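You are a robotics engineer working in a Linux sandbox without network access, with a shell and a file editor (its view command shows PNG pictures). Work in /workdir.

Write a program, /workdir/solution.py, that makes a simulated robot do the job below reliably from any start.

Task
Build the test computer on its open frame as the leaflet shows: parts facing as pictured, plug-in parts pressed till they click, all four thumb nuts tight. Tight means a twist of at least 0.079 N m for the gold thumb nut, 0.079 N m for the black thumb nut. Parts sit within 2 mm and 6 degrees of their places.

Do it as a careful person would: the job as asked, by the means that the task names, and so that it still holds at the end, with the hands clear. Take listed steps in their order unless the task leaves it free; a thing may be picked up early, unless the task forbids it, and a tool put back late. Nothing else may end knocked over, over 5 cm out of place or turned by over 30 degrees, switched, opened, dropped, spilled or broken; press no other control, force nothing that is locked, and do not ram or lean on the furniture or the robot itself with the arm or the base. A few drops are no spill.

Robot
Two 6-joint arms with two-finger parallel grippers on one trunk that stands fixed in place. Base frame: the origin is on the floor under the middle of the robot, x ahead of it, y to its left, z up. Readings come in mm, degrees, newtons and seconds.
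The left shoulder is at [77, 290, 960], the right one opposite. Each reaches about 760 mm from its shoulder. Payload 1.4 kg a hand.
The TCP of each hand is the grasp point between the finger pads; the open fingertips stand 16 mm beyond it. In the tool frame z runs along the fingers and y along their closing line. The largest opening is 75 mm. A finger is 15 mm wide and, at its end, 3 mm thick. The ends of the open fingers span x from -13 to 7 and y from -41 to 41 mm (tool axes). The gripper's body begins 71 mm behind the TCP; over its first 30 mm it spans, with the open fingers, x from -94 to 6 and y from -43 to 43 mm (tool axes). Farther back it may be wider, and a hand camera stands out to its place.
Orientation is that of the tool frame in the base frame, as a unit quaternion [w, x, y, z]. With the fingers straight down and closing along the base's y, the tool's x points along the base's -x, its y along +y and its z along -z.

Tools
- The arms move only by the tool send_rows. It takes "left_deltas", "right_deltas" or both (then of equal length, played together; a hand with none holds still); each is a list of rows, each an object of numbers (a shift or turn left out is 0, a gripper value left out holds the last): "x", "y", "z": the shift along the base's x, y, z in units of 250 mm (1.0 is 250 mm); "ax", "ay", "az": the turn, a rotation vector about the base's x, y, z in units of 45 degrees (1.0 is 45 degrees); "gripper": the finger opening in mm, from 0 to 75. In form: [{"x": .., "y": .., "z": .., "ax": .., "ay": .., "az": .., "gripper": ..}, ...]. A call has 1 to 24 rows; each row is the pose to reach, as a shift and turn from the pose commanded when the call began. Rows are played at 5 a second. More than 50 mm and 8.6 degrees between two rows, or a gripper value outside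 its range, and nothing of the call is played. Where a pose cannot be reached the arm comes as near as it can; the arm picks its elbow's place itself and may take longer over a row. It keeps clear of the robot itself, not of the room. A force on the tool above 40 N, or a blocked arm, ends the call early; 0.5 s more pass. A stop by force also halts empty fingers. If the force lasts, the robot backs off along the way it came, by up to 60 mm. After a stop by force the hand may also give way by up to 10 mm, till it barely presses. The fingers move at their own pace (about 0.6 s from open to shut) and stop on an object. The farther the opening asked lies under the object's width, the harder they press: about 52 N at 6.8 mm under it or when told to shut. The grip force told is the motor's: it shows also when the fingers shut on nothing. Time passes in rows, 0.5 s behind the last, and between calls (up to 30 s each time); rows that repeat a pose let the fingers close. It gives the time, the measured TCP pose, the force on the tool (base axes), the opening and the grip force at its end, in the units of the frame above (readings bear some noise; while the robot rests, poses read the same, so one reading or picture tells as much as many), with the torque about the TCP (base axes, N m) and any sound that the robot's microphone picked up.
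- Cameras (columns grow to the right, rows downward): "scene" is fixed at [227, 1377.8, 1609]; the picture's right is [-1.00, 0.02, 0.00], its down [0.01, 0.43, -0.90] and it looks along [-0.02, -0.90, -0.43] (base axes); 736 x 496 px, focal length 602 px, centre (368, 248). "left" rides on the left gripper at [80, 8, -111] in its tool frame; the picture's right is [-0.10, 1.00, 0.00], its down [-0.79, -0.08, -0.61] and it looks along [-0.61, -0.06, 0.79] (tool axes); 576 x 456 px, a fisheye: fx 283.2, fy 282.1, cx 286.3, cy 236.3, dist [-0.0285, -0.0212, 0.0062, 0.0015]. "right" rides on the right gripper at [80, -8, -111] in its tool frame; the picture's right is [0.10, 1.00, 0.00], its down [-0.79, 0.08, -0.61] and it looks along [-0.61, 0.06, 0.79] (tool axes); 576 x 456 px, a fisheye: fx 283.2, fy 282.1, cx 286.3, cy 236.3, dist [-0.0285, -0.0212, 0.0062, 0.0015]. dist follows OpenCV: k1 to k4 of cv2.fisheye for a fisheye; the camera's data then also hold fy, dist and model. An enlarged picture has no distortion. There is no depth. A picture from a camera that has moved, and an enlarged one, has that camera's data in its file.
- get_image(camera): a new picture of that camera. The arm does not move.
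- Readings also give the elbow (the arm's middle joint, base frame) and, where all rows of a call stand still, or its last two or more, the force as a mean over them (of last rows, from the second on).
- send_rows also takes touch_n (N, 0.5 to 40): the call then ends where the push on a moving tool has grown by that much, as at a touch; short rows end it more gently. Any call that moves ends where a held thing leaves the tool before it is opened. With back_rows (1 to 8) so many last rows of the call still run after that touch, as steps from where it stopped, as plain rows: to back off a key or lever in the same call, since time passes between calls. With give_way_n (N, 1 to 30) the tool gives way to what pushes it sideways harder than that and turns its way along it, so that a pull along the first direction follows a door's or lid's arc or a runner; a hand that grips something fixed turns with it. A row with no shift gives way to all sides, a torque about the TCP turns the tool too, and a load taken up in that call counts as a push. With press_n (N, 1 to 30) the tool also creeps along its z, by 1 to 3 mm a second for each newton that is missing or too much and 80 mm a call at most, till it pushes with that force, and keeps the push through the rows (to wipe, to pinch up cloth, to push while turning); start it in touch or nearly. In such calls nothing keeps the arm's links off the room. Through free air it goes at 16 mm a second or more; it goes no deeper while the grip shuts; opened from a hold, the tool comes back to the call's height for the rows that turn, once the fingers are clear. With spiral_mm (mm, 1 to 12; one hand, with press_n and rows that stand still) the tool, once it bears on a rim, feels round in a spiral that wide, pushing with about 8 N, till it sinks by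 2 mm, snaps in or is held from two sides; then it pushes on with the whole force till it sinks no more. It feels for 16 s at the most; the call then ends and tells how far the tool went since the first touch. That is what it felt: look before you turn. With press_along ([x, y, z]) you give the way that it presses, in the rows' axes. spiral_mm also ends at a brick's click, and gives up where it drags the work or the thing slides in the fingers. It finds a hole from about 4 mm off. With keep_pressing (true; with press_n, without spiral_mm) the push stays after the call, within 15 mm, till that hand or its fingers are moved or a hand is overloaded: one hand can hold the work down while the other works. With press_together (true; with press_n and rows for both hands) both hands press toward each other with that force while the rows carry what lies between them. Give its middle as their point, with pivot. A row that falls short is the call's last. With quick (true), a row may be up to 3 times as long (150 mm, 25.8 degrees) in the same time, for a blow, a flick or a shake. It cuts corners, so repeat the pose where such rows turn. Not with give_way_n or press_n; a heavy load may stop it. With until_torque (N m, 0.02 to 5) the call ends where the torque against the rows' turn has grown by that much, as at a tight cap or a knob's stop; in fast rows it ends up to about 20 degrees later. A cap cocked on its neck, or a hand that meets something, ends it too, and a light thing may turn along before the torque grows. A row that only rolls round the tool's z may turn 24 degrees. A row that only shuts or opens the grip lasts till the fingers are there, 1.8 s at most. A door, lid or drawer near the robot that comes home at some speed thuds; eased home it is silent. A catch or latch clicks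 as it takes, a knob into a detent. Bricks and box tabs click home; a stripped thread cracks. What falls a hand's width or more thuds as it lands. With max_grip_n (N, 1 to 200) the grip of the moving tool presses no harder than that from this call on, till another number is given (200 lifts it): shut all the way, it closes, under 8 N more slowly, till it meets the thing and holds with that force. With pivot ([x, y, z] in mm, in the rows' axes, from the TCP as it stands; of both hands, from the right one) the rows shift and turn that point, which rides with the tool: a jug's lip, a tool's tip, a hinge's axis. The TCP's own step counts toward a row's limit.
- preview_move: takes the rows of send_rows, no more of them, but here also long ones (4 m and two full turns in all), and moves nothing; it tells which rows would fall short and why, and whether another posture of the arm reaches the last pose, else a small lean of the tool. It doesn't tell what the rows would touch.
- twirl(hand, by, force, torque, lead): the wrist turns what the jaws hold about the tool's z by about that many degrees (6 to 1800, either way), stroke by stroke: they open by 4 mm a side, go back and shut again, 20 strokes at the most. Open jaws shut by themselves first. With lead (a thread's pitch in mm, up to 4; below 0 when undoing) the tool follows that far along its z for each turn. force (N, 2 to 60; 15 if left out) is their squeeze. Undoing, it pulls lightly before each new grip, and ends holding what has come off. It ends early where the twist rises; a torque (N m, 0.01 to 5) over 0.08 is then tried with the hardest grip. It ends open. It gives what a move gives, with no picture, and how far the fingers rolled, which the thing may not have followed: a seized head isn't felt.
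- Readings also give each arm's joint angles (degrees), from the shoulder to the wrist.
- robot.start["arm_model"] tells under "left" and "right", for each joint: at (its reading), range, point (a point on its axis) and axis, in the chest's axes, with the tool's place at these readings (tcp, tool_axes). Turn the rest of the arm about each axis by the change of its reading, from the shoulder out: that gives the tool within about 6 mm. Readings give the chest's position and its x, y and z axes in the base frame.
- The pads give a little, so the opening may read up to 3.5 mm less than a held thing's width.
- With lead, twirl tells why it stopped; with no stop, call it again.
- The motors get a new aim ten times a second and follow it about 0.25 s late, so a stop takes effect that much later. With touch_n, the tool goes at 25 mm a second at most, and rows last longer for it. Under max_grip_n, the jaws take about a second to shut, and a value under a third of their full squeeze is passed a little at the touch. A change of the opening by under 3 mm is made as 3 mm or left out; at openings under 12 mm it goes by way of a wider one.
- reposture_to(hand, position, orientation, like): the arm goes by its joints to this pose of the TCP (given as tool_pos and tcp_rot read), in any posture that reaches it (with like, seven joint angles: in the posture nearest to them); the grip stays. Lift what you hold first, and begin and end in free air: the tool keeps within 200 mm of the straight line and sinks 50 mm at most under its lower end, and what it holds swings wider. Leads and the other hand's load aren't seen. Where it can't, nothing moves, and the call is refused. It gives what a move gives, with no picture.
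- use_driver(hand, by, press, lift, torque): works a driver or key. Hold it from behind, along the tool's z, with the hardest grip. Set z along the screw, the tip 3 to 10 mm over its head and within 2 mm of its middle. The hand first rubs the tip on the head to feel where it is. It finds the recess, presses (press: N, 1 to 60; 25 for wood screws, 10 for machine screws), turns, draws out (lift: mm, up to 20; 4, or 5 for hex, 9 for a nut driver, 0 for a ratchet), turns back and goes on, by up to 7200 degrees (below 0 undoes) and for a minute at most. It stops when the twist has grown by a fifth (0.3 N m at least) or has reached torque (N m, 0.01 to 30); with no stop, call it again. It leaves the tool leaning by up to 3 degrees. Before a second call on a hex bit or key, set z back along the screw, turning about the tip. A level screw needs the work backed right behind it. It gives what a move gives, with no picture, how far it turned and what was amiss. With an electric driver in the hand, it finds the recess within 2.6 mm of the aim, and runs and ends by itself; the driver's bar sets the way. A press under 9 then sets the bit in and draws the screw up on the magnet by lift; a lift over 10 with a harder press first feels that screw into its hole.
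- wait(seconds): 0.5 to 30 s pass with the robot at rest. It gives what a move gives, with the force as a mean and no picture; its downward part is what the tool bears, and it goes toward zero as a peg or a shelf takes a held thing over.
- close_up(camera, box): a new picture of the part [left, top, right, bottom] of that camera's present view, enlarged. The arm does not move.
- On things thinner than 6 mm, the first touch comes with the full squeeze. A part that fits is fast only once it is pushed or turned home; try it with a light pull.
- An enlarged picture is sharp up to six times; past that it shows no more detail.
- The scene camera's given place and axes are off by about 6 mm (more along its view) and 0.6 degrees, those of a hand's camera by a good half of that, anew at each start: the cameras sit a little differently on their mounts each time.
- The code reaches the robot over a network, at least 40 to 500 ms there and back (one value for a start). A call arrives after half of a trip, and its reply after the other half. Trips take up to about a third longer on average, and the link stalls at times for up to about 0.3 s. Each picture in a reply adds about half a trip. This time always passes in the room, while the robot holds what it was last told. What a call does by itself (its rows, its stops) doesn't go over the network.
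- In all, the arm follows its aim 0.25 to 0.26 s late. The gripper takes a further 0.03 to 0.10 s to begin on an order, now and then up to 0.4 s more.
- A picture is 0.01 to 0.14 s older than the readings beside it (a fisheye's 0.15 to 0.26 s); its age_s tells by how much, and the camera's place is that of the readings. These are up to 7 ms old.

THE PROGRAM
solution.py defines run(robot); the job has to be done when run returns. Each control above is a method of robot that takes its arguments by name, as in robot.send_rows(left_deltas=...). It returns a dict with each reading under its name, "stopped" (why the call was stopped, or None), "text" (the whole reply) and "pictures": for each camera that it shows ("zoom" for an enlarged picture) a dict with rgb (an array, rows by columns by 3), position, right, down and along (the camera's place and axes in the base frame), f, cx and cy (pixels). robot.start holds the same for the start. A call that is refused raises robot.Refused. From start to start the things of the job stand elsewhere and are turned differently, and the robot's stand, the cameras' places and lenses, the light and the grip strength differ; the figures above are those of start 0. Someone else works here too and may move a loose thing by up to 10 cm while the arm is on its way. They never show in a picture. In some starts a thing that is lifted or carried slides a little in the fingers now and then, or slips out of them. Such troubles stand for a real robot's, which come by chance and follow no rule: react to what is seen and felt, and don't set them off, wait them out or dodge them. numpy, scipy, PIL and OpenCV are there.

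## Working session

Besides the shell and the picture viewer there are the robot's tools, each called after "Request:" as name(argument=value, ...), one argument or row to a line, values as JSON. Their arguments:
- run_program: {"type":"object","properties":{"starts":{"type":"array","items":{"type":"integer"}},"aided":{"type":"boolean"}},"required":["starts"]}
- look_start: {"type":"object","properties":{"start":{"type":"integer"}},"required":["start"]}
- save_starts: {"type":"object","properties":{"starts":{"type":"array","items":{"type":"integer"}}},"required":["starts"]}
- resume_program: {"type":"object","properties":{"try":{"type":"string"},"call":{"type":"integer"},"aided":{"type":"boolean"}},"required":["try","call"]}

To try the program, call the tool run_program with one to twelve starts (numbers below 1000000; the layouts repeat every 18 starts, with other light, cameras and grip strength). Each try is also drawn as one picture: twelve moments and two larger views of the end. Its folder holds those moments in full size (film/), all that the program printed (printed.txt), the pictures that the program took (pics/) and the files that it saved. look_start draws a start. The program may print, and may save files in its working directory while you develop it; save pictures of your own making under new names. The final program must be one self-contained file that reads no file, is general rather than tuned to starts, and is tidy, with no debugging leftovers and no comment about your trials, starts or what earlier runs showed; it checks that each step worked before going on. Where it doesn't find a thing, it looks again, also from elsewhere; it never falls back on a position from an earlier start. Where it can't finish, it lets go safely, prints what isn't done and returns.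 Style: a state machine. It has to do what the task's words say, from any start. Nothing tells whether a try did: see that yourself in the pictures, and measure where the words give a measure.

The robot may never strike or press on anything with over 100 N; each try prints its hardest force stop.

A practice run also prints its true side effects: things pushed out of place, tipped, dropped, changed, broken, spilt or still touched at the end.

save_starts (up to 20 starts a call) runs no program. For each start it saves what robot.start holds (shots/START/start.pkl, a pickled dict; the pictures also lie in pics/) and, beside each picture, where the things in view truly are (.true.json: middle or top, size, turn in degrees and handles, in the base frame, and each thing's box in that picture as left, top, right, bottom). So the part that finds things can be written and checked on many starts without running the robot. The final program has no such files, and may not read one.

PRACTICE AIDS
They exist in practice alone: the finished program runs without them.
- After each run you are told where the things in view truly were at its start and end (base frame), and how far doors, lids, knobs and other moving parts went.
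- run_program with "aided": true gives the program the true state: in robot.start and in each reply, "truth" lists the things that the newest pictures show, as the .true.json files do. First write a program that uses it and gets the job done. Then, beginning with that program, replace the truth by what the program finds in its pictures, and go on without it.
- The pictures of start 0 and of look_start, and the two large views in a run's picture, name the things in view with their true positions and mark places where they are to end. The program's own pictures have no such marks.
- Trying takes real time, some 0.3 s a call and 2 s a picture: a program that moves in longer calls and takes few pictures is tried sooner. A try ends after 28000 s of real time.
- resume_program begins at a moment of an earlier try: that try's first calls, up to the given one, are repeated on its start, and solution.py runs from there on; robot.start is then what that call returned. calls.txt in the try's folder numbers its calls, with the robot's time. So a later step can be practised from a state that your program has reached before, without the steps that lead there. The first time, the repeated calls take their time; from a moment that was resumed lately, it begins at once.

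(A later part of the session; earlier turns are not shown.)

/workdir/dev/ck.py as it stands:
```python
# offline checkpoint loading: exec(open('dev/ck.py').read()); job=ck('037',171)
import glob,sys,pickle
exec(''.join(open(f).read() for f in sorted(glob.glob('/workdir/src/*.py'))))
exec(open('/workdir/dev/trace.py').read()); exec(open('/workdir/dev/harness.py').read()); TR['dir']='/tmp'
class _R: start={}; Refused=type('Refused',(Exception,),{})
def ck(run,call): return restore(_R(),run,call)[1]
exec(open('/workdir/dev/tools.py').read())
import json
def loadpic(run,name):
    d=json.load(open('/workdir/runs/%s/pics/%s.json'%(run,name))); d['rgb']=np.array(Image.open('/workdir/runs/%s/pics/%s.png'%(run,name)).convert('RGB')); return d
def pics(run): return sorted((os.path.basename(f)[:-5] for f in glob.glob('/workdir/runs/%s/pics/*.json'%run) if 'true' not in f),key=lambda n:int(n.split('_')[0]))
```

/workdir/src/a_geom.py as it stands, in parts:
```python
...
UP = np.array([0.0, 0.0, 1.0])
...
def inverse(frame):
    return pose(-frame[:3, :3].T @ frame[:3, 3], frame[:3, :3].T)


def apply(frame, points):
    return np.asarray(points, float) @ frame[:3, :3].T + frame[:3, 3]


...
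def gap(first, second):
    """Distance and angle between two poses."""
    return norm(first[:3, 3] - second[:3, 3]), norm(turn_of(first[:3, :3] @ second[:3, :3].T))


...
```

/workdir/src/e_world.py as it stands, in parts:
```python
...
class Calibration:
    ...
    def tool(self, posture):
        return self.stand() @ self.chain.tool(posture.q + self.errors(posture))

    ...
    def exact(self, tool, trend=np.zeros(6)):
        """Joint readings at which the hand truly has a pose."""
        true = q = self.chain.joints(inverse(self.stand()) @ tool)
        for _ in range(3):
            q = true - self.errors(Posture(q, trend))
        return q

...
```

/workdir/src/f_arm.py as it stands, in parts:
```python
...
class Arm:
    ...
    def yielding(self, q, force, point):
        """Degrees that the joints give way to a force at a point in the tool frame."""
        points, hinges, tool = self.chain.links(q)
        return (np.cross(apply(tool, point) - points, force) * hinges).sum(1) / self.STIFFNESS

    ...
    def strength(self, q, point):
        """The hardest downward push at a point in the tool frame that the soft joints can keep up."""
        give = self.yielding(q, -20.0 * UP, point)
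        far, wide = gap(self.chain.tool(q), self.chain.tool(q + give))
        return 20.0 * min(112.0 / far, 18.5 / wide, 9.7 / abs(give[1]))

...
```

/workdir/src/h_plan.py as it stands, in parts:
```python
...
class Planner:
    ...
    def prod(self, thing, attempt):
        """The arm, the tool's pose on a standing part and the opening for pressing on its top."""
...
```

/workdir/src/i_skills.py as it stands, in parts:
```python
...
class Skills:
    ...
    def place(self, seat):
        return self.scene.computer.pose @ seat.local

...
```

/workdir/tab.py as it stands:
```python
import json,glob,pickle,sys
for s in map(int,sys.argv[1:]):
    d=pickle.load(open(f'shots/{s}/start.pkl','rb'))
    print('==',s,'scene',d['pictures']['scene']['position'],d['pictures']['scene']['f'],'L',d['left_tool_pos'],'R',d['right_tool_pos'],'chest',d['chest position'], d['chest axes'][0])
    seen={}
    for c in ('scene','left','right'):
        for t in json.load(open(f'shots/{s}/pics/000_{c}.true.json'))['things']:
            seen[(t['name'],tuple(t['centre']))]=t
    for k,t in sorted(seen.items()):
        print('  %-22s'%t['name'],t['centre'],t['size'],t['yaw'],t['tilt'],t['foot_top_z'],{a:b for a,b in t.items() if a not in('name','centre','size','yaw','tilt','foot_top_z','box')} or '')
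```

```bash
cd /workdir && cat > /tmp/t1.py <<'E'
exec(open('/workdir/dev/ck.py').read())
np.set_printoptions(precision=2,suppress=True,linewidth=150)
job=ck('058_start63',269)
thing,seat=job.thing,job.goal
K=job.skills
for att in range(6):
    arm,touch,opening=job.planner.prod(thing,att)
    up=K.place(seat)@touch; tips=apply(inverse(touch),thing.kind.crown)
    q=arm.calibration.exact(up)
    print(att,arm.side,opening,'z',up[:3,2],'y',up[:3,1],'pos',up[:3,3],'tips',tips,'q',q,'strength',arm.strength(q,tips))
    print('  yield14',arm.yielding(q,-14*UP,tips), gap(arm.chain.tool(q),arm.chain.tool(q+arm.yielding(q,-14*UP,tips))))
print(thing.kind.crown, K.place(seat), seat.slant)
print(arm.calibration.tool.__doc__)
E
export OMP_NUM_THREADS=1; python3 /tmp/t1.py; ls runs/058_start63/ | tail -12; ls runs/058_start63/film; grep -n "class Calibration" -A75 src/e_world.py
```

```text
0 left 0.0 z [ 0.49 -0.04 -0.87] y [-0.87  0.07 -0.49] pos [587.19  53.27 843.91] tips [ 0.35  2.8  16.  ] q [ 24.03  48.83  72.79  28.21  98.71 105.76] strength 12.23698966494198
  yield14 [ 0.    5.79  3.8  11.16  1.06 -1.85] (125.42209515340231, 21.159415661149733)
1 left 0.0 z [ 0.49 -0.04 -0.87] y [-0.87  0.07 -0.49] pos [587.19  53.27 843.91] tips [ 0.35  2.8  16.  ] q [ 24.03  48.83  72.79  28.21  98.71 105.76] strength 12.23698966494198
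  yield14 [ 0.    5.79  3.8  11.16  1.06 -1.85] (125.42209515340231, 21.159415661149733)
2 left 0.0 z [ 0.49 -0.04 -0.87] y [-0.87  0.07 -0.49] pos [587.19  53.27 843.91] tips [ 0.35  2.8  16.  ] q [ 24.03  48.83  72.79  28.21  98.71 105.76] strength 12.23698966494198
  yield14 [ 0.    5.79  3.8  11.16  1.06 -1.85] (125.42209515340231, 21.159415661149733)
3 left 0.0 z [ 0.49 -0.04 -0.87] y [-0.87  0.07 -0.49] pos [587.19  53.27 843.91] tips [ 0.35  2.8  16.  ] q [ 24.03  48.83  72.79  28.21  98.71 105.76] strength 12.23698966494198
  yield14 [ 0.    5.79  3.8  11.16  1.06 -1.85] (125.42209515340231, 21.159415661149733)
4 left 0.0 z [ 0.49 -0.04 -0.87] y [-0.87  0.07 -0.49] pos [587.19  53.27 843.91] tips [ 0.35  2.8  16.  ] q [ 24.03  48.83  72.79  28.21  98.71 105.76] strength 12.23698966494198
  yield14 [ 0.    5.79  3.8  11.16  1.06 -1.85] (125.42209515340231, 21.159415661149733)
5 left 0.0 z [ 0.49 -0.04 -0.87] y [-0.87  0.07 -0.49] pos [587.19  53.27 843.91] tips [ 0.35  2.8  16.  ] q [ 24.03  48.83  72.79  28.21  98.71 105.76] strength 12.23698966494198
  yield14 [ 0.    5.79  3.8  11.16  1.06 -1.85] (125.42209515340231, 21.159415661149733)
[ 0.   9.5 66. ] [[ -0.09   1.     0.01 582.71]
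 [ -1.    -0.09  -0.    53.38]
 [ -0.    -0.01   1.   762.68]
 [  0.     0.     0.     1.  ]] 0.0
None
m116.jpg
m117.jpg
m118.jpg
m119.jpg
m120.jpg
m121.jpg
m122.jpg
m123.jpg
m124.jpg
pics
printed.txt
solution.py
00_0s.png
01_36s.png
02_61s.png
03_100s.png
04_127s.png
05_185s.png
06_236s.png
07_337s.png
08_429s.png
09_592s.png
10_695s.png
11_799s.png
62:class Calibration:
63-    """Where a hand and its camera truly are for given joint readings."""
64-
65-    STAND, JOINTS, DRIFT, MOUNT = slice(0, 6), slice(6, 36), slice(30, 36), slice(36, 42)
66-    WANDER = np.array([0.07, 0.1, 0.12, 0.25, 0.2, 0.2])
67-    SPREAD = np.concatenate([(1.0, 1.0, 2.0, 0.15, 0.15, 0.15), (0.5, 0.8, 1.5, 3.0, 1.8, 2.0),
68-                             (0.2, 0.4, 0.3, 0.6, 1.2, 0.3), (0.01, 0.6, 1.0, 3.0, 5.0, 12.0),
69-                             (0.08, 0.05, 0.03, 0.05, 0.06, 0.05), WANDER, (3.0, 3.0, 3.5, 0.35, 0.35, 0.5)])
70-    USUAL = np.array([0.0, 30.0, 80.0, 50.0, 90.0, 0.0])
71-
72-    def __init__(self, chain, mount, belief):
73-        self.chain, self.mount, self.belief = chain, mount, belief
74-        self.values = np.zeros(len(self.SPREAD))
75-        belief.enrol(self, np.diag(self.SPREAD ** 2))
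76-
77-    def correct(self, change):
78-        self.values = self.values + change
79-
80-    def terms(self, posture):
81-        """Each joint's error is made of an offset, a scale error, sag, backlash and a slow drift."""
82-        points, hinges, tool = self.chain.links(posture.q)
83-        weight = (np.cross(UP, apply(tool, (-35.0, 0.0, -95.0)) - points) * hinges).sum(1) / 300
84-        return np.hstack([np.eye(6), np.diag((posture.q - self.USUAL) / 50), np.diag(weight),
85-                          np.diag(posture.trend), np.eye(6)])
86-
87-    def stand(self):
88-        return twisted(np.eye(4), self.chain.base, self.values[self.STAND])
89-
90-    def errors(self, posture):
91-        return self.terms(posture) @ self.values[self.JOINTS]
92-
93-    def tool(self, posture):
94-        return self.stand() @ self.chain.tool(posture.q + self.errors(posture))
95-
96-    def eye(self, posture):
97-        return self.tool(posture) @ twisted(self.mount, self.mount[:3, 3], self.values[self.MOUNT])
98-
99-    def tool_rows(self, posture, point):
100-        """How the hand's twist about a point depends on the filter's state."""
101-        points, hinges, _ = self.chain.links(posture.q + self.errors(posture))
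102-        points, hinges = apply(self.stand(), points), hinges @ self.stand()[:3, :3].T
103-        block = np.zeros((6, len(self.values)))
104-        block[:, self.STAND] = lever(pose(points[0]), point)
105-        block[:, self.JOINTS] = np.vstack([np.radians(np.cross(hinges, point - points)).T, hinges.T]) @ self.terms(posture)
106-        return self.belief.rows(self, block)
107-
108-    def eye_rows(self, posture, point):
109-        rows = self.tool_rows(posture, point)
110-        rows[:, self.slot][:, self.MOUNT] = lever(pose(self.eye(posture)[:3, 3], self.tool(posture)[:3, :3]), point)
111-        return rows
112-
113-    def wander(self, distance):
114-        """Lets the drift forget itself over a distance (degrees) that the joints have moved."""
115-        keep = math.exp(-distance / 60.0)
116-        index = np.arange(self.slot.start, self.slot.stop)[self.DRIFT]
117-        covariance = self.belief.covariance
118-        covariance[index] *= keep
119-        covariance[:, index] *= keep
120-        covariance[index, index] += (1 - keep ** 2) * self.WANDER ** 2
121-        self.values[self.DRIFT] *= keep
122-
123-    def exact(self, tool, trend=np.zeros(6)):
124-        """Joint readings at which the hand truly has a pose."""
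125-        true = q = self.chain.joints(inverse(self.stand()) @ tool)
126-        for _ in range(3):
127-            q = true - self.errors(Posture(q, trend))
128-        return q
129-
130-    def roughly(self, tools):
131-        """Joint readings, to about a degree, for many true poses."""
132-        true = self.chain.joints(inverse(self.stand()) @ tools)
133-        offsets, scales = self.values[self.JOINTS].reshape(5, 6)[:2]
134-        q = true - offsets - scales * (true - self.USUAL) / 50
135-        q[..., 2] = np.minimum(q[..., 2], 19.0 + 4.0 * (true[..., 2] - 14.5))
136-        return q
137-
```

```bash
cd /workdir && grep -n "def " src/h_plan.py | head -70; grep -n "def berth" -B22 -A92 src/h_plan.py; sed -n 1,90p src/i_skills.py
```

```text
5:def sheet(corners, step):
13:def skin(solid, step):
24:    def __init__(self):
40:    def at(self, tools, openings, chosen=slice(None)):
56:    def __init__(self, things, base=None):
63:    def maps(self):
71:    def stamp(self, solid, frame):
84:    def cells(cls, points):
88:    def spaces(self, low, high):
93:    def heights(self, points):
96:    def lowered(self, kind, frames, ray):
105:    def clear(self, points, margins):
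109:    def under(self, motors):
114:    def room(self, tools, widths, grades=3):
131:def backed(distance):
139:    def __init__(self, frames, widths, costs, rooms=None):
143:    def some(self, chosen):
147:def grasps_at(pinch, kind):
167:def own_rooms(shape, frames, widths):
183:def grasps_of(kind):
190:def one_grasp(kind, frame, width):
194:def crowding(grasps):
209:def hand_field():
225:    def __init__(self, action, arm, grasp, width, place, opening, cost, shift=None):
230:def towed(thing, point, shift, steps=6):
241:def lies_flat(fan):
245:def off_trunk(tools):
255:    def __init__(self, scene):
258:    def reach_costs(self, arm, tools, relief):
266:    def standing_costs(self, grasps, places, relief, upright=1.0, care=1.0, steep=0.4):
286:    def taking_costs(self, grasps, places, relief, whole):
295:    def free_spots(self, relief, radius, banned=None):
309:    def bench_places(self, kind, relief, rests, banned=None):
313:    def air_places(self, kind):
322:    def air_costs(self, grasps, places, relief):
333:    def jostling(self, side, own, others):
341:    def plan(self, thing, goal, shunned=()):
375:    def penalties(self, grasps, shunned):
383:    def detours(self, thing, grasps, start, ahead, shunned):
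413:    def prod(self, thing, attempt):
436:    def vantage(self, arm, thing, point, axis):
462:    def berth(self):
472:    def remoteness(frame, berth):
476:    def lane(self, berth, margin):
482:    def reserved(self):
487:    def pull(self, berth):
495:        def distance(frame):
514:    def lifted(self, arm, q, height, aside):
521:    def passes(self, arm, first, last, relief):
540:    def way(self, arm, q):
440-        tools = np.array([pose(point - axes @ apply(mount, (0, 0, far)), axes) for axes in hands for far in (240, 290, 340)])
441-        eyes, points = tools @ mount, GLOVE.at(tools, np.full(len(tools), 75.0))
442-        costs = self.reach_costs(arm, tools, relief) + np.linalg.norm(eyes[:, :3, 3] - point, axis=1) / 100
443-        costs -= 8 * np.abs(eyes[:, :3, 2] @ axis)
444-        apart = (placed(tools, -WRIST_TO_TCP[None])[:, 0, 1] - apply(holder.tool, -WRIST_TO_TCP)[1]) * arm.chain.mirror
445-        costs[(apart < 115) | (eyes[:, 0, 3] < 230) | ~relief.clear(points, np.full(points.shape[1], 5))] = np.inf
446-        postures = (holder.goal + holder.yielding(holder.goal, -25.0 * UP, np.zeros(3)), holder.goal,
447-                    within_range(holder.calibration.exact(raised(holder.tool, 80.0))))
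448-        busy = np.vstack([holder.chain.bones(q) for q in postures])
449-        for k in np.flatnonzero(np.isfinite(costs)):
450-            costs[k] += np.inf if cdist(busy, arm.chain.bones(arm.calibration.roughly(tools[k]))).min() < 122.0 else 0.0
451-        rated = []
452-        for k in np.argsort(costs)[:min(np.isfinite(costs).sum(), 30)]:
453-            if min(hand_shape(75.0).distance(apply(inverse(raised(holder.tool, up)), points[k, ::2])).min() for up in (-25, 25, 75)) > 20:
454-                lens.eye = eyes[k]
455-                rated.append((costs[k] - 8 * self.scene.exposure(lens, thing), k))
456-        for _, k in sorted(rated)[:3]:
457-            with contextlib.suppress(Trouble):
458-                return self.way(arm, arm.calibration.exact(tools[k]))
459-
460-    # ---- drawing the frame nearer
461-
462:    def berth(self):
463-        """Where the frame is handiest: between the trays, near the bench's edge, toward the left arm."""
464-        bench, frame = self.scene.bench.pose, self.scene.computer.pose
465-        square = rz(wrap(heading(bench) - heading(frame), 90)) @ frame[:3, :3]
466-        reach = np.abs(self.scene.computer.kind.shape.corners @ (bench[:3, :3].T @ square).T).max(0)
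467-        x = max(BENCH_X[0] + reach[0] + 6.0, apply(inverse(bench), (430, 0, 0))[0])
468-        right, left = RACK_AT[1] + 120 + reach[1], -104 - reach[1]
469-        return pose(apply(bench, (x, max(left - 18.0, (left + right) / 2), 0)), square)
470-
471-    @staticmethod
472-    def remoteness(frame, berth):
473-        away = (frame - berth)[:2, 3]
474-        return math.hypot(away[0], 0.6 * away[1]) + 1.2 * max(gap(frame, berth)[1] - 3.0, 0.0)
475-
476-    def lane(self, berth, margin):
477-        """A block over the ground that the frame covers on its way."""
478-        corners = np.vstack([apply(frame, self.scene.computer.kind.shape.corners) for frame in (self.scene.computer.pose, berth)])
479-        corners = np.vstack([corners[:, :2] + margin * rz(angle)[:2, 0] for angle in range(0, 360, 45)])
480-        return Shape([prism(corners[ConvexHull(corners).vertices], (BENCH_TOP - 10, BENCH_TOP + 200), None, sharp=False)])
481-
482-    def reserved(self):
483-        """The strip beside the rack, if a flat fan is yet to be tipped up there."""
484-        strip = Shape([box((-130, 130), (-250, -100), (0, 100), None, pose(RACK_AT), sharp=False)])
485-        return [(strip, self.scene.bench.pose) for fan in self.scene.named("fan") if fan.local is not None and lies_flat(fan)]
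486-
487-    def pull(self, berth):
488-        """The pull at a stud that brings the frame nearest to its berth, or None."""
489-        computer, relief = self.scene.computer, self.scene.relief(self.scene.computer)
490-        rim = sheet([(-103, -123, 0), (103, -123, 0), (103, 123, 0), (-103, 123, 0)], 4.0)
491-        feet = oblong((-94, 94), (-112, 112), 0)
492-        grasps = grasps_of(computer.kind)
493-        standing, _ = self.standing_costs(grasps, computer.pose[None], self.scene.relief())
494-
495-        def distance(frame):
496-            return self.remoteness(frame, berth)
497-
498-        pulls = []
499-        for stud, length, angle in itertools.product(STUDS, (15, 25, 35, 50, 65), range(0, 360, 15)):
500-            shift = length * rz(angle)[:, 0]
501-            frames = towed(computer, apply(computer.pose, (*stud, 0)), shift)
502-            if (distance(frames[-1]) < distance(computer.pose) - 6 and relief.heights(placed(frames[1:], rim)).max() < BENCH_TOP + 1
503-                    and relief.heights(placed(frames, feet)).min() > BENCH_TOP - 1):
504-                own = np.linalg.norm(grasps.frames[:, :2, 3] - stud, axis=1) < 40
505-                ends = np.array([shifted(tool, shift) for tool in computer.pose @ grasps.frames])
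506-                costs = standing[0] + grasps.costs + [np.where(own, self.reach_costs(arm, ends, relief), np.inf) for arm in self.arms]
507-                side, k = np.unravel_index(costs.argmin(), costs.shape)
508-                cost = distance(frames[-1]) + costs.min()
509-                pulls.append(Move("draw", self.arms[side], grasps.frames[k], grasps.widths[k], frames[-1], 22.0, cost, shift))
510-        return min((move for move in pulls if np.isfinite(move.cost)), key=lambda move: move.cost, default=None)
511-
512-    # ---- ways through the air
513-
514-    def lifted(self, arm, q, height, aside):
515-        """Joint positions on the way up to a height, as far as the joints allow, and out from beside the other hand."""
516-        tool = arm.calibration.tool(Posture(q, np.zeros(6)))
517-        near = gap(tool, self.arms[arm is self.arms[0]].tool)[0] < 220
518-        shift = np.array([0.0, near * aside * arm.chain.mirror, max(height - tool[2, 3], 0.0)])
519-        return [q] if norm(shift) < 2 else [q, *arm.line(tool, shifted(tool, shift))]
520-
521-    def passes(self, arm, first, last, relief):
522-        """Whether the hand and its load get from one posture to another with room to spare."""
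523-        count = math.ceil(np.abs(last - first).max() / 1.5) + 1
524-        path = np.linspace(first, last, count + 1)
525-        tools = np.array([arm.calibration.tool(Posture(q, np.zeros(6))) for q in path])
526-        points = GLOVE.at(tools, np.full(len(tools), arm.opening))
527-        if arm.load is not None:
528-            points = np.concatenate([points, placed(tools @ arm.load.local, arm.load.kind.skin)], axis=1)
529-        if not (relief.clear(points, np.full(points.shape[1], 5)) & relief.under(arm.chain.motors(tools, path))).all():
530-            return False
531-        other = self.arms[arm is self.arms[0]]
532-        obstacles = [(hand_shape(75.0), other.tool)] + ([(other.load.shape, other.load.pose)] if other.load else [])
533-        for shape, frame in obstacles:
534-            local = apply(inverse(frame), points[:, ::2].reshape(-1, 3))
535-            local = local[np.linalg.norm(local - shape.middle, axis=1) < shape.radius + 12]
536-            if len(local) and shape.distance(local).min() < 6.0:
537-                return False
538-        return True
539-
540-    def way(self, arm, q):
541-        """Joint positions that lead to q: up, across and down."""
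542-        relief = self.scene.relief()
543-        for aside, height in itertools.product((0, 60, 130), BENCH_TOP + np.r_[40:160:20, 160:330:35]):
544-            rise, fall = self.lifted(arm, arm.goal, height, aside), self.lifted(arm, q, height, aside)
545-            for between in ([], [arm.resting]):
546-                stops = [rise[-1], *between, fall[-1]]
547-                if (not between or height > BENCH_TOP + 220) and all(self.passes(arm, a, b, relief) for a, b in zip(stops, stops[1:])):
548-                    return rise[1:] + between + fall[::-1]
549-        raise Trouble(f"no free way for the {arm.side} arm")


# ---------------------------------------------------------------------- goals

class Seat:
    """Where a part belongs. rim: how far above it the part meets its socket. early: how far above it to let go.
    lee: how far toward the near side to come down, so as to pass a tall neighbour."""

    good_enough = 10.0

    def __init__(self, computer, name, local, rim, way="laid", early=0.0, lee=0.0):
        self.computer, self.name, self.local, self.rim, self.early, self.lee = computer, name, local, rim, early, lee
        self.screwed, self.plugged = way == "screwed", way == "plugged"
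        self.forces = () if early else (6, 12, 18, 23, 27) if self.plugged else (5,)
        self.snug, self.fast, self.presses, self.hardest, self.turned, self.slant = False, False, 0, 0.0, 0.0, 0.0

    def poses(self, kind):
        count = 24 if kind.repeats > 4 else kind.repeats
        return np.array([self.computer.pose @ self.local @ pose(axes=rz(360 * k / count)) for k in range(count)])

    def align(self, thing):
        """Of the poses that count as seated, settles on the one that is most like a part's."""
        self.local = inverse(self.computer.pose) @ min(self.poses(thing.kind), key=lambda place: gap(place, thing.pose)[1])

    def holds(self, across, low, high):
        """Whether a part has its foot in the socket, going by its sideways error and its least and greatest height."""
        return across < 3.0 and high < self.rim + 1.0 or across < 6.5 and low < self.rim - 2.5 and high < self.rim + 1.0

    def options(self, planner, thing, grasps):
        """The poses that count as seated, with the cost and finger room for each arm and grasp."""
        places = self.poses(thing.kind)
        released = np.array([raised(place, 3.5 if self.screwed else self.early) for place in places])
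        relief = planner.scene.relief(thing, extra=[(thing.shape, released[0])])
        costs, rooms = planner.standing_costs(grasps, released, relief, 3.0, 2.0)
        if len(places) == 2:
            costs[1] += 4.0
        if self.screwed:
            turning = np.maximum.accumulate([np.roll(costs, steps, axis=0) for steps in range(7)])
            costs = np.minimum(turning[6], turning[3] + 8.0)
        for place, side, index in np.argwhere(np.isfinite(costs) & (len(self.forces) > 1)):
            arm, frame = planner.arms[side], grasps.frames[index]
            strength = arm.strength(arm.calibration.roughly(places[place] @ frame), inverse(frame)[:3, 3])
            costs[place, side, index] += max(max(self.forces) - strength, 0.0) * (0.05 * min(self.rim, 10.0) + self.presses)
        return places, costs, rooms


class Aside:
    """Any free place on the bench outside a banned region."""

    good_enough = 40.0

    def __init__(self, banned):
        self.banned = banned

    def options(self, planner, thing, grasps):
        relief = planner.scene.relief(thing)
        places = planner.bench_places(thing.kind, relief, thing.kind.stands[0], self.banned)
        costs, rooms = planner.taking_costs(grasps, places, relief, relief)
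        return places, costs + 6.0 * (places[:, 2, 2] < 0.9)[:, None, None], rooms


def seats(computer):
    """The leaflet's steps in their order."""
    def on_board(x, y, z):
        return pose(np.add(BOARD_ON_FRAME, (x, y, z)))

    x, y = CPU_AT
    steps = [("mainboard", on_board(0, 0, 0), 9.3),
             *(("gold nut", on_board(-HOLE_SPREAD, side * HOLE_SPREAD, 0), 7.7, "screwed", 8.5) for side in (1, -1)),
             ("processor", on_board(x, y, 3.3), 2.5),
             ("contact frame", on_board(x, y, 5.9), 13.7),
             ("heat sink", on_board(-13, 53, 1), 3.8, "plugged"),
             *(("black nut", on_board(x, y + side * STUD_SPREAD, 12.9), 6.7, "screwed", 6.5) for side in (1, -1)),
             ("power module", on_board(-4, -76, 1), 9.9, "plugged"),
             *(("memory", on_board(slot, 0, 1), 5.9, "plugged") for slot in (-44, -63)),
             ("cooler", on_board(x, y, 7.6), 5.3, "plugged"),
             ("fan", on_board(x + CRADLE_AT[0], y, 7.6 + CRADLE_AT[2] + 40), 18.0, "plugged", 10.0, 6.0),
             ("button", pose((-62, -99, PLATE_TOP)), 5.2, "plugged"),
             ("drive", pose((35, -101, PLATE_TOP + 1)), 21.0, "plugged"),
             ("card", on_board(16, 76, 1), 9.3, "plugged")]
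    return [Seat(computer, *step) for step in steps]


# --------------------------------------------------------------------- skills

OUTLOOKS = (((400, 430, 1000), 10, 5), ((400, 150, 1000), -20, 5), ((500, 130, 990), -25, 20), ((520, 380, 990), -15, 20))
NOOKS = (((370, 300, 950), 0, -12), ((600, 220, 935), -10, 30), ((370, 150, 945), -45, -8), ((570, 70, 935), -30, 30),
         ((400, 400, 945), 45, 0), ((600, 400, 935), 10, 30))
```

```bash
cd /workdir && python3 tab.py 9; grep -n "pull\|^choose" runs/058_start63/printed.txt | cut -c1-200 | head -20
```

```text
== 9 scene [ -699.  -2464.2  1491.1] 535.5 L [287.0, 422.6, 956.7] R [278.8, -183.8, 1022.8] chest [0.0, -0.1, 960.2] [1.0, -0.0002, 0.0]
  bare mainboard         [613.0, 293.0, 776.0] [170.0, 170.0, 32.0] -90.0 0 [760.0, 792.0] 
  black thumb nut        [402.0, -146.0, 747.0] [14.0, 14.0, 15.0] 163.0 0 [740.0, 755.0] 
  black thumb nut        [565.0, 429.0, 747.0] [14.0, 14.0, 15.0] 11.0 0 [740.0, 755.0] 
  chipset heat sink      [431.0, -5.0, 749.0] [20.0, 20.0, 18.0] -138.0 0 [740.0, 758.0] 
  contact frame          [477.0, 257.0, 759.0] [102.0, 54.0, 7.0] -90.0 0 [756.0, 763.0] 
  cooler fan             [712.0, -278.0, 756.0] [80.0, 25.0, 80.0] -9.0 89 [740.0, 772.0] 
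  desktop processor      [465.0, 355.0, 758.0] [40.0, 40.0, 5.0] -90.0 0 [756.0, 761.0] 
  gold thumb nut         [408.0, -77.0, 747.0] [14.0, 14.0, 15.0] -28.0 0 [740.0, 755.0] 
  gold thumb nut         [412.0, 437.0, 747.0] [14.0, 14.0, 15.0] -103.0 0 [740.0, 755.0] 
  open test frame        [605.0, 68.0, 756.0] [238.0, 198.0, 33.0] -170.0 0 [740.0, 773.0] 
  plug-in power module   [470.0, -327.0, 763.0] [9.0, 50.0, 38.0] -90.0 0 [744.0, 782.0] 
  purple memory module   [449.0, -210.0, 760.0] [133.0, 7.0, 33.0] -90.0 3 [744.0, 777.0] 
  purple memory module   [490.0, -210.0, 760.0] [133.0, 7.0, 33.0] -90.0 3 [744.0, 777.0] 
  slim graphics card     [615.0, -330.0, 783.0] [19.0, 144.0, 78.0] -90.0 0 [744.0, 822.0] 
  start button module    [423.0, 52.0, 748.0] [16.0, 16.0, 21.0] 74.0 90 [740.0, 756.0] 
  tower cooler           [705.0, -130.0, 770.0] [87.0, 68.0, 106.0] 50.0 121 [713.0, 826.0] 
85:choose heat sink pick left 1.69 33.4 [-0.  0. -1.] [425.65   1.1  739.99]
93:choose heat sink deliver left 0.41 33.4 [ 0.  0. -1.] [440. 430. 740.]
98:choose button pick left 7.44 25.4 [-0.13 -0.48 -0.87] [414.56  47.39 747.98]
105:choose button deliver left 4.22 25.4 [ 0.87 -0.   -0.5 ] [490. -90. 740.]
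110:pull (106.78699977103406, 11.170325588238518) left [-62.79 -16.82   0.  ] [ 70.75 -62.19  30.11]
120:pull (62.52174281529362, 2.5338347642825827) left [-24.75  24.75   0.  ] [-78.  -58.   29.1]
129:pull (36.61012984425528, 3.543988269863377) left [-50.   0.   0.] [ 74.62 -59.95  30.19]
140:choose mainboard pick left 7.89 40.7 [-0.    0.26 -0.97] [604.97 299.14 761.6 ]
146:choose mainboard deliver left 3.97 40.7 [ 0.25 -0.02 -0.97] [508.64  75.26 762.08]
184:choose card pick right 68.05 30.1 [ 0.5  -0.   -0.87] [ 605.72 -333.38  744.03]
191:choose card hand_over left 64.39 65.8 [ 0.54 -0.47 -0.7 ] [418.86  64.1  933.06]
199:choose card hand_over right 50.56 32.7 [ 0.18  0.95 -0.27] [457.78   1.46 907.93]
212:choose card deliver right 35.37 30.1 [ 0.07  0.86 -0.5 ] [582.56  53.17 762.57]
293:choose card pick right 157.74 22.1 [ 0.05  0.96 -0.28] [582.87  53.34 764.76]
308:choose card pick right 161.2 22.1 [ 0.04  0.96 -0.28] [583.63  53.15 765.74]
```

View /workdir/runs/058_start63/film/09_592s.png

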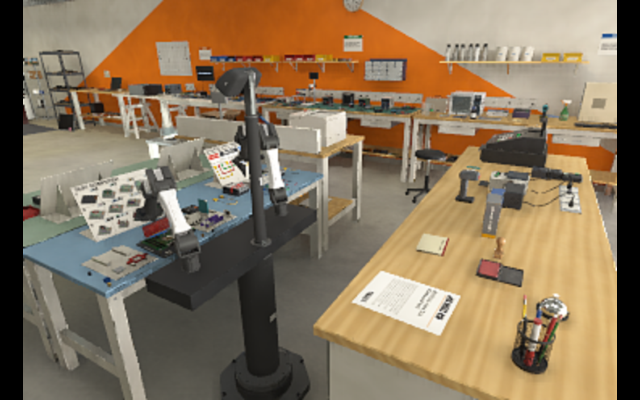

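```bash
cd /workdir && ls runs | tail -12; for r in 056_start63 057_start63 057_start69 058_start69; do [ -d runs/$r ] && echo "=== $r" && grep -n "^press\|heard\|stopped\|inspect\|Trouble\|choose card\|checkpoint.*press card" runs/$r/printed.txt | tail -42 | cut -c1-210; done
```

```text
052_start51
053_start51
054_start19
054_start30
055_start45
055_start52
056_start63
056_start69
057_start22
057_start4
058_start63
058_start69
=== 056_start63
533:inspect [ 0.02 -0.06] 1.44 3.4
534:Trouble in 'check': the card does not sit right
536:choose card pick right 157.42 22.1 [ 0.05  0.96 -0.28] [581.34  55.2  765.39]
547:Trouble in 'pick': the fingers do not get round the card
550:choose card pick right 160.2 22.1 [ 0.05  0.96 -0.28] [581.7   55.55 765.72]
563:choose card hand_over left 146.63 32.7 [ 0.46 -0.62 -0.64] [455.88 -17.25 984.22]
566:Trouble in 'hand_over': the right arm was stopped: out of reach
570:choose card hand_over left 23.33 32.7 [-0.3  -0.74 -0.6 ] [390.29   6.88 913.71]
578:choose card deliver left 9.55 30.1 [ 0.61 -0.61 -0.5 ] [722.74  88.01 811.2 ]
582:choose card pick left 139.13 30.1 [ 0.5  -0.5  -0.71] [720.91  87.39 811.2 ]
591:choose card hand_over right 134.52 32.7 [ 0.73  0.63 -0.25] [423.21 -27.08 906.24]
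599:choose card deliver right 120.79 26.1 [ 0.07  0.86 -0.5 ] [581.28  55.17 762.96]
630:inspect [0.48 0.26] 0.66 3.95
631:== checkpoint 757 press card t=1802 real=2934
634:press 14 10.32 4.35 [ 4.37  0.17 -0.82] [-0.1  -1.09  0.69] [1.3 0.6 4. ] 
635:press 21 10.32 3.79 [ 3.74 -0.72 -0.52] [-0.1  -1.09  0.62] [ 2.7 -0.6  4. ] 
636:   #769 send_rows [] stopped in row 12 (left hand): the arm was blocked (hand on something outside); the commanded pose is now the measured one []
640:inspect [ 0.04 -0.12] 1.49 3.51
641:== checkpoint 774 press card t=1848 real=3006
644:press 14 10.3 2.61 [ 2.58 -0.49 -0.  ] [-0.36 -0.93  0.32] [ 1.6 -0.3  4. ] 
645:press 21 10.3 2.25 [ 2.15 -1.35 -0.2 ] [-0.29 -0.83  0.35] [1.1 0.6 4.3] 
646:   #784 send_rows [] stopped in row 11 (left hand): the arm was blocked (hand on something outside); the commanded pose is now the measured one []
650:inspect [ 0.01 -0.11] 1.68 3.48
651:== checkpoint 789 press card t=1886 real=3066
654:press 14 10.28 2.81 [ 2.83  0.14 -0.05] [-0.17 -0.61  0.38] [0.9 0.2 3. ] 
655:press 21 10.28 3.06 [ 3.02 -0.64 -0.18] [-0.28 -0.86  0.37] [1.2 0.8 4.6] 
656:   #799 send_rows [] stopped in row 14 (left hand): the arm was blocked (hand on something outside); the commanded pose is now the measured one []
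660:inspect [ 0.04 -0.13] 1.82 3.81
661:== checkpoint 804 press card t=1926 real=3130
664:press 14 10.25 3.39 [3.41 0.16 0.39] [-0.15 -0.9   0.62] [2.1 0.  3.4] 
665:press 21 10.25 3.84 [ 3.8  -0.61 -0.35] [-0.23 -1.3   0.44] [ 1.7 -1.4  4.7] 
666:   #814 send_rows [] stopped in row 12 (left hand): the arm was blocked (hand on something outside); the commanded pose is now the measured one []
670:inspect [ 0.01 -0.14] 1.72 3.68
671:== checkpoint 819 press card t=1964 real=3198
674:press 14 10.27 2.62 [2.63 0.01 0.07] [-0.08 -0.98  0.53] [1.5 0.8 4.4] 
675:press 21 10.27 1.96 [ 1.92 -0.66  0.27] [-0.14 -1.03  0.36] [ 1.2 -1.4  4.8] 
676:   #829 send_rows [] stopped in row 11 (left hand): the arm was blocked (hand on something outside); the commanded pose is now the measured one []
680:inspect [ 0.13 -0.02] 1.75 3.64
681:== checkpoint 834 press card t=2003 real=3265
684:press 14 10.29 2.31 [2.34 0.33 0.1 ] [-0.25 -1.11  0.64] [ 2.6 -1.1  4.4] 
685:press 21 10.29 3.76 [ 3.72 -0.64 -0.84] [-0.13 -1.19  0.43] [ 2.4 -0.3  4.1] 
686:   #844 send_rows [] stopped in row 14 (left hand): the arm was blocked (hand on something outside); the commanded pose is now the measured one []
=== 058_start69
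174:inspect [0.24 0.11] -0.3 0.95
176:choose card pick right 13.0 30.1 [ 0.5   0.   -0.87] [ 573.78 -339.26  744.04]
183:choose card deliver right 9.57 30.1 [ 0.49  0.05 -0.87] [429.25 137.97 763.18]
209:inspect [ 0.03 -0.44] 1.98 3.02
210:== checkpoint 234 press card t=528 real=694
213:press 14.0 -1.77 [-0.09 -1.78  0.94] [-0.49  0.37 -0.11] [-1.3  2.4 13.5] 
214:press 21.0 -2.13 [-0.48 -2.19  0.43] [-0.49  0.36 -0.11] [-2.6  3.2 19.6] 
215:press 27.0 -2.64 [-0.58 -2.71  0.36] [-0.34  0.53 -0.27] [-3.1  3.7 25.8] 
216:press 31.0 -2.22 [-1.56 -2.39 -1.99] [-0.41  0.44 -0.27] [-4.2  4.5 29.6] 
217:press 35.0 -1.78 [-2.84 -2.07 -4.45] [-0.2   0.86 -0.28] [-4.5  5.1 33.7] 
221:inspect [-0.05 -0.18] 0.82 3.3
222:== checkpoint 253 press card t=573 real=748
225:press 14.0 -1.29 [-0.36 -1.33  0.83] [-0.33  0.21  0.01] [-1.9  1.6 14.4] 
226:press 21.0 -1.33 [-0.94 -1.43  0.24] [-0.33  0.21 -0.  ] [-3.6  3.  19.3] 
227:press 27.0 -1.79 [-1.44 -1.94 -0.07] [-0.34  0.21 -0.  ] [-2.9  4.1 26. ] 
228:press 31.0 -1.76 [-1.84 -1.95 -1.37] [-0.11  0.47 -0.08] [-4.   5.2 29.3] 
229:press 35.0 -0.96 [-3.61 -1.32 -4.73] [ 0.02  0.95 -0.09] [-4.6  5.3 33.2] 
230:   #266 send_rows [] stopped in row 3 (left hand): the force on the tool passed its limit at 44 N (the readings are from after the stop); the commanded pose is now the measured one []
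234:inspect [0.06 0.18] 1.27 2.69
235:== checkpoint 271 press card t=609 real=799
238:press 14.0 -0.63 [-1.43 -0.78  1.  ] [-0.18  0.53  0.24] [-1.4  2.2 12.8] 
239:press 21.0 -0.79 [-1.92 -0.98  0.51] [-0.18  0.53  0.07] [-2.5  2.7 20.9] 
240:press 27.0 -0.76 [-2.2  -0.99  0.04] [-0.1   0.45  0.07] [-2.9  4.4 25.9] 
241:press 31.0 -0.78 [-2.79 -1.07 -0.44] [-0.25  0.44  0.06] [-4.2  5.2 29. ] 
242:press 35.0 -0.3 [-4.46 -0.75 -4.35] [-0.12  0.76  0.06] [-3.8  4.8 32.6] 
243:   #284 send_rows [] stopped in row 3 (left hand): the force on the tool passed its limit at 44 N (the readings are from after the stop); the commanded pose is now the measured one []
247:inspect [0.07 0.2 ] 0.52 2.88
248:== checkpoint 289 press card t=645 real=854
251:press 14.0 -0.65 [-2.97 -0.95 -0.26] [-0.27  0.74 -0.  ] [-1.7  0.6 13.8] 
252:press 21.0 -0.99 [-3.36 -1.33 -0.48] [-0.35  0.81 -0.01] [-2.4  2.7 21. ] 
253:press 27.0 -0.89 [-4.16 -1.31 -0.9 ] [-0.5   0.64 -0.02] [-1.2  3.9 25.8] 
254:press 31.0 -0.25 [-5.51 -0.8  -3.98] [-0.21  1.14  0.  ] [-2.7  5.5 28.9] 
255:press 35.0 1.06 [-7.54  0.32 -6.06] [ 0.    1.71 -0.07] [-3.   6.5 34.2] 
256:   #302 send_rows ['heard: snap'] stopped in row 3 (left hand): the force on the tool passed its limit at 45 N (the readings are from after the stop); the commanded pose is now the measured one []
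260:inspect [ 0.12 -0.32] 0.26 0.83
```

```bash
cd /workdir && sed -n 258,294p src/h_plan.py && sed -n 1,50p src/b_kin.py && grep -n "card" src/d_parts.py src/d_models.py && grep -n "def card" -A16 src/d_models.py
```

```text
    def reach_costs(self, arm, tools, relief):
        """How awkward tool poses are for an arm; infinite where it can't take them."""
        q = arm.calibration.roughly(tools)
        room = leeway(q)
        good = (room > 1.0) & off_trunk(tools)
        good[good] = relief.under(arm.chain.motors(tools[good], q[good]))
        return np.where(good, 16.0 / (np.maximum(room, 0) + 2.0) + (np.maximum(60.0 - q[..., 2], 0) / 14) ** 2, np.inf)

    def standing_costs(self, grasps, places, relief, upright=1.0, care=1.0, steep=0.4):
        """Cost and finger room for each place, arm and grasp, for a thing that is taken or left from above."""
        tools = places[:, None] @ grasps.frames
        costs = np.full((len(places), 2, len(grasps.frames)), np.inf)
        where = np.nonzero(tools[..., 2, 2] < -steep)
        tools = tools[where]
        above = tools.copy()
        above[:, 2, 3] += 25.0
        spare = np.array([arm.calibration.leeway(above) for arm in self.arms])
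        reach = np.where(spare > -2, [self.reach_costs(arm, tools, relief) for arm in self.arms] + 0.4 * np.maximum(4 - spare, 0), np.inf)
        room = np.full(len(tools), -1)
        useful = np.isfinite(reach).any(0)
        room[useful] = np.minimum(relief.room(tools[useful], grasps.widths[where[1]][useful]), grasps.rooms[where[1]][useful])
        tilt = np.degrees(np.arccos(-np.maximum(tools[:, 2, 2], -1)))
        costs[where[0], :, where[1]] = (care * reach + np.array([2.5, 0.8, 0.0, np.inf])[room] + upright * (tilt / 35) ** 2
                                        + (upright - 1) * (tilt / 35) ** 4).T
        rooms = np.zeros((len(places), len(grasps.frames)), int)
        rooms[where] = room
        return costs, rooms

    def taking_costs(self, grasps, places, relief, whole):
        """The same for a hand that comes and goes along its fingers. whole: the scene with the thing itself."""
        costs, rooms = self.standing_costs(grasps, places, relief, steep=0.12)
        place, index = np.nonzero(np.isfinite(costs).any(1))
        tools = places[place] @ grasps.frames[index] @ backed(STAND_OFF)
        free = (whole.room(tools, grasps.widths[index] + 2 * Relief.GAPS[rooms[place, index]], 1) >= 0) & off_trunk(tools)
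        costs[place, :, index] += np.where([free & (arm.calibration.leeway(tools) > 0) for arm in self.arms], 0.0, np.inf).T
        return costs, rooms


# ---------------------------------------------------------------- kinematics

JOINT_LOW = np.array([-100.0, -88.0, 2.0, -88.0, 12.0, -118.0])
JOINT_HIGH = np.array([100.0, 118.0, 165.0, 88.0, 168.0, 118.0])
UPPER_ARM = 264.0
FOREARM = np.array([245.0, 0.0, 60.0])
WRIST_LINK = 74.0
WRIST_TO_TCP = np.array([44.0, 0.0, 166.3])
FLANGE = np.array([[0.0, 0.0, 1.0], [0.0, 1.0, 0.0], [-1.0, 0.0, 0.0]])


class Chain:
    """Forward and inverse kinematics of one arm."""

    def __init__(self, side):
        self.mirror = 1.0 if side == "left" else -1.0
        self.base = np.array([60.0, 300.0 * self.mirror, 960.0])

    def links(self, q):
        """Points and axes of the six joints, and the tool's pose."""
        m = self.mirror
        swing = rz(-m * q[0])
        shoulder = self.base + swing[:, 0] * 20.0
        elbow = shoulder + swing @ ry(q[1])[:, 2] * UPPER_ARM
        knuckle = elbow + swing @ ry(q[1] + q[2] - 90) @ FOREARM
        link = swing @ ry(q[1] + q[2] + q[3] - 90)
        wrist = knuckle + link[:, 0] * WRIST_LINK
        axes = link @ rz(m * (q[4] - 90)) @ rx(-m * q[5]) @ FLANGE
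        points = np.array([self.base, shoulder, elbow, knuckle, wrist, wrist])
        side = swing[:, 1]
        hinges = np.array([-m * UP, side, side, side, m * link[:, 2], -m * axes[:, 2]])
        return points, hinges, pose(wrist + axes @ WRIST_TO_TCP, axes)

    def tool(self, q):
        return self.links(q)[2]

    def jacobian(self, q):
        """Shift (mm) and turn (degrees) of the tool for one degree at each joint."""
        points, hinges, tool = self.links(q)
        return np.vstack([np.radians(np.cross(hinges, tool[:3, 3] - points)).T, hinges.T])

    def joints(self, tools):
        """Joint angles for one or many tool poses, with the elbow up. Too far a pose gives an overstretched elbow."""
        m = self.mirror
        axes = tools[..., :3, :3]
        wrist = tools[..., :3, 3] - axes @ WRIST_TO_TCP - self.base
        azimuth = np.arctan2(wrist[..., 1], wrist[..., 0])
        cos, sin = np.cos(azimuth)[..., None], np.sin(azimuth)[..., None]
        rows = axes @ FLANGE.T
src/d_parts.py:88:    card = [Pinch((-11, 7.5, 41), ALONG_Y, 16.7, 109, 50), Pinch((-11, 8.3, 41.1), UP, 49.8, 50, 15, (11.0,), ALONG_Y),
src/d_parts.py:113:        "card": Kind(card_model(), ((128, 60, 62), BLACK), 1.5, card, crown=(0, 9.5)),
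src/d_models.py:146:def card_model():
src/d_models.py:193:           "card": (52, -97.3, 92, 8.3, 12.3), "fan": (-11.2, 60, 32, 87, 15.8), "cooler": (102, 60, 44, 44, 14.7)}
146:def card_model():
147-    return Shape([box((-72, 70.2), (-0.8, 0.8), (9.3, 68), (128, 60, 62)), box((-42.5, 42.5), (-0.8, 0.8), (0, 9.3), CONTACTS),
148-                  box((-66, 43.5), (0.8, 15.9), (16.2, 66), BLACK), box((70.2, 71.2), (-1.8, 17), (9.6, 77.4), SILVER),
149-                  box((57, 70.2), (0.8, 12.1), (24, 52.6), (42, 74, 125))])
150-
151-
152-CRADLE_AT = (-34.0, 0.0, 28.0)
153-
154-
155-def cooler_model():
156-    x = CRADLE_AT[0]
157-    solids = [box((-18.5, 18.5), (-18.5, 18.5), (0, 13), COPPER),
158-              box((-17.9, 17.9), (-39.9, 39.9), (35.5, 103.8), (140, 142, 143)),
159-              box((-17.9, 17.9), (-39.9, 39.9), (103.8, 105.8), GREY),
160-              *well(x, 0, (31.8, 86.6), (26, 46), 3, BLACK, BEVEL), box(span(x, 31.8), (-43.3, 43.3), (26, 28), BLACK)]
161-    for side in (1, -1):
162-        solids += [rod(11 * k, side * 26, 6.6, (105.8, 107.9), COPPER, sides=8, start=22.5) for k in (-1, 0, 1)]
```

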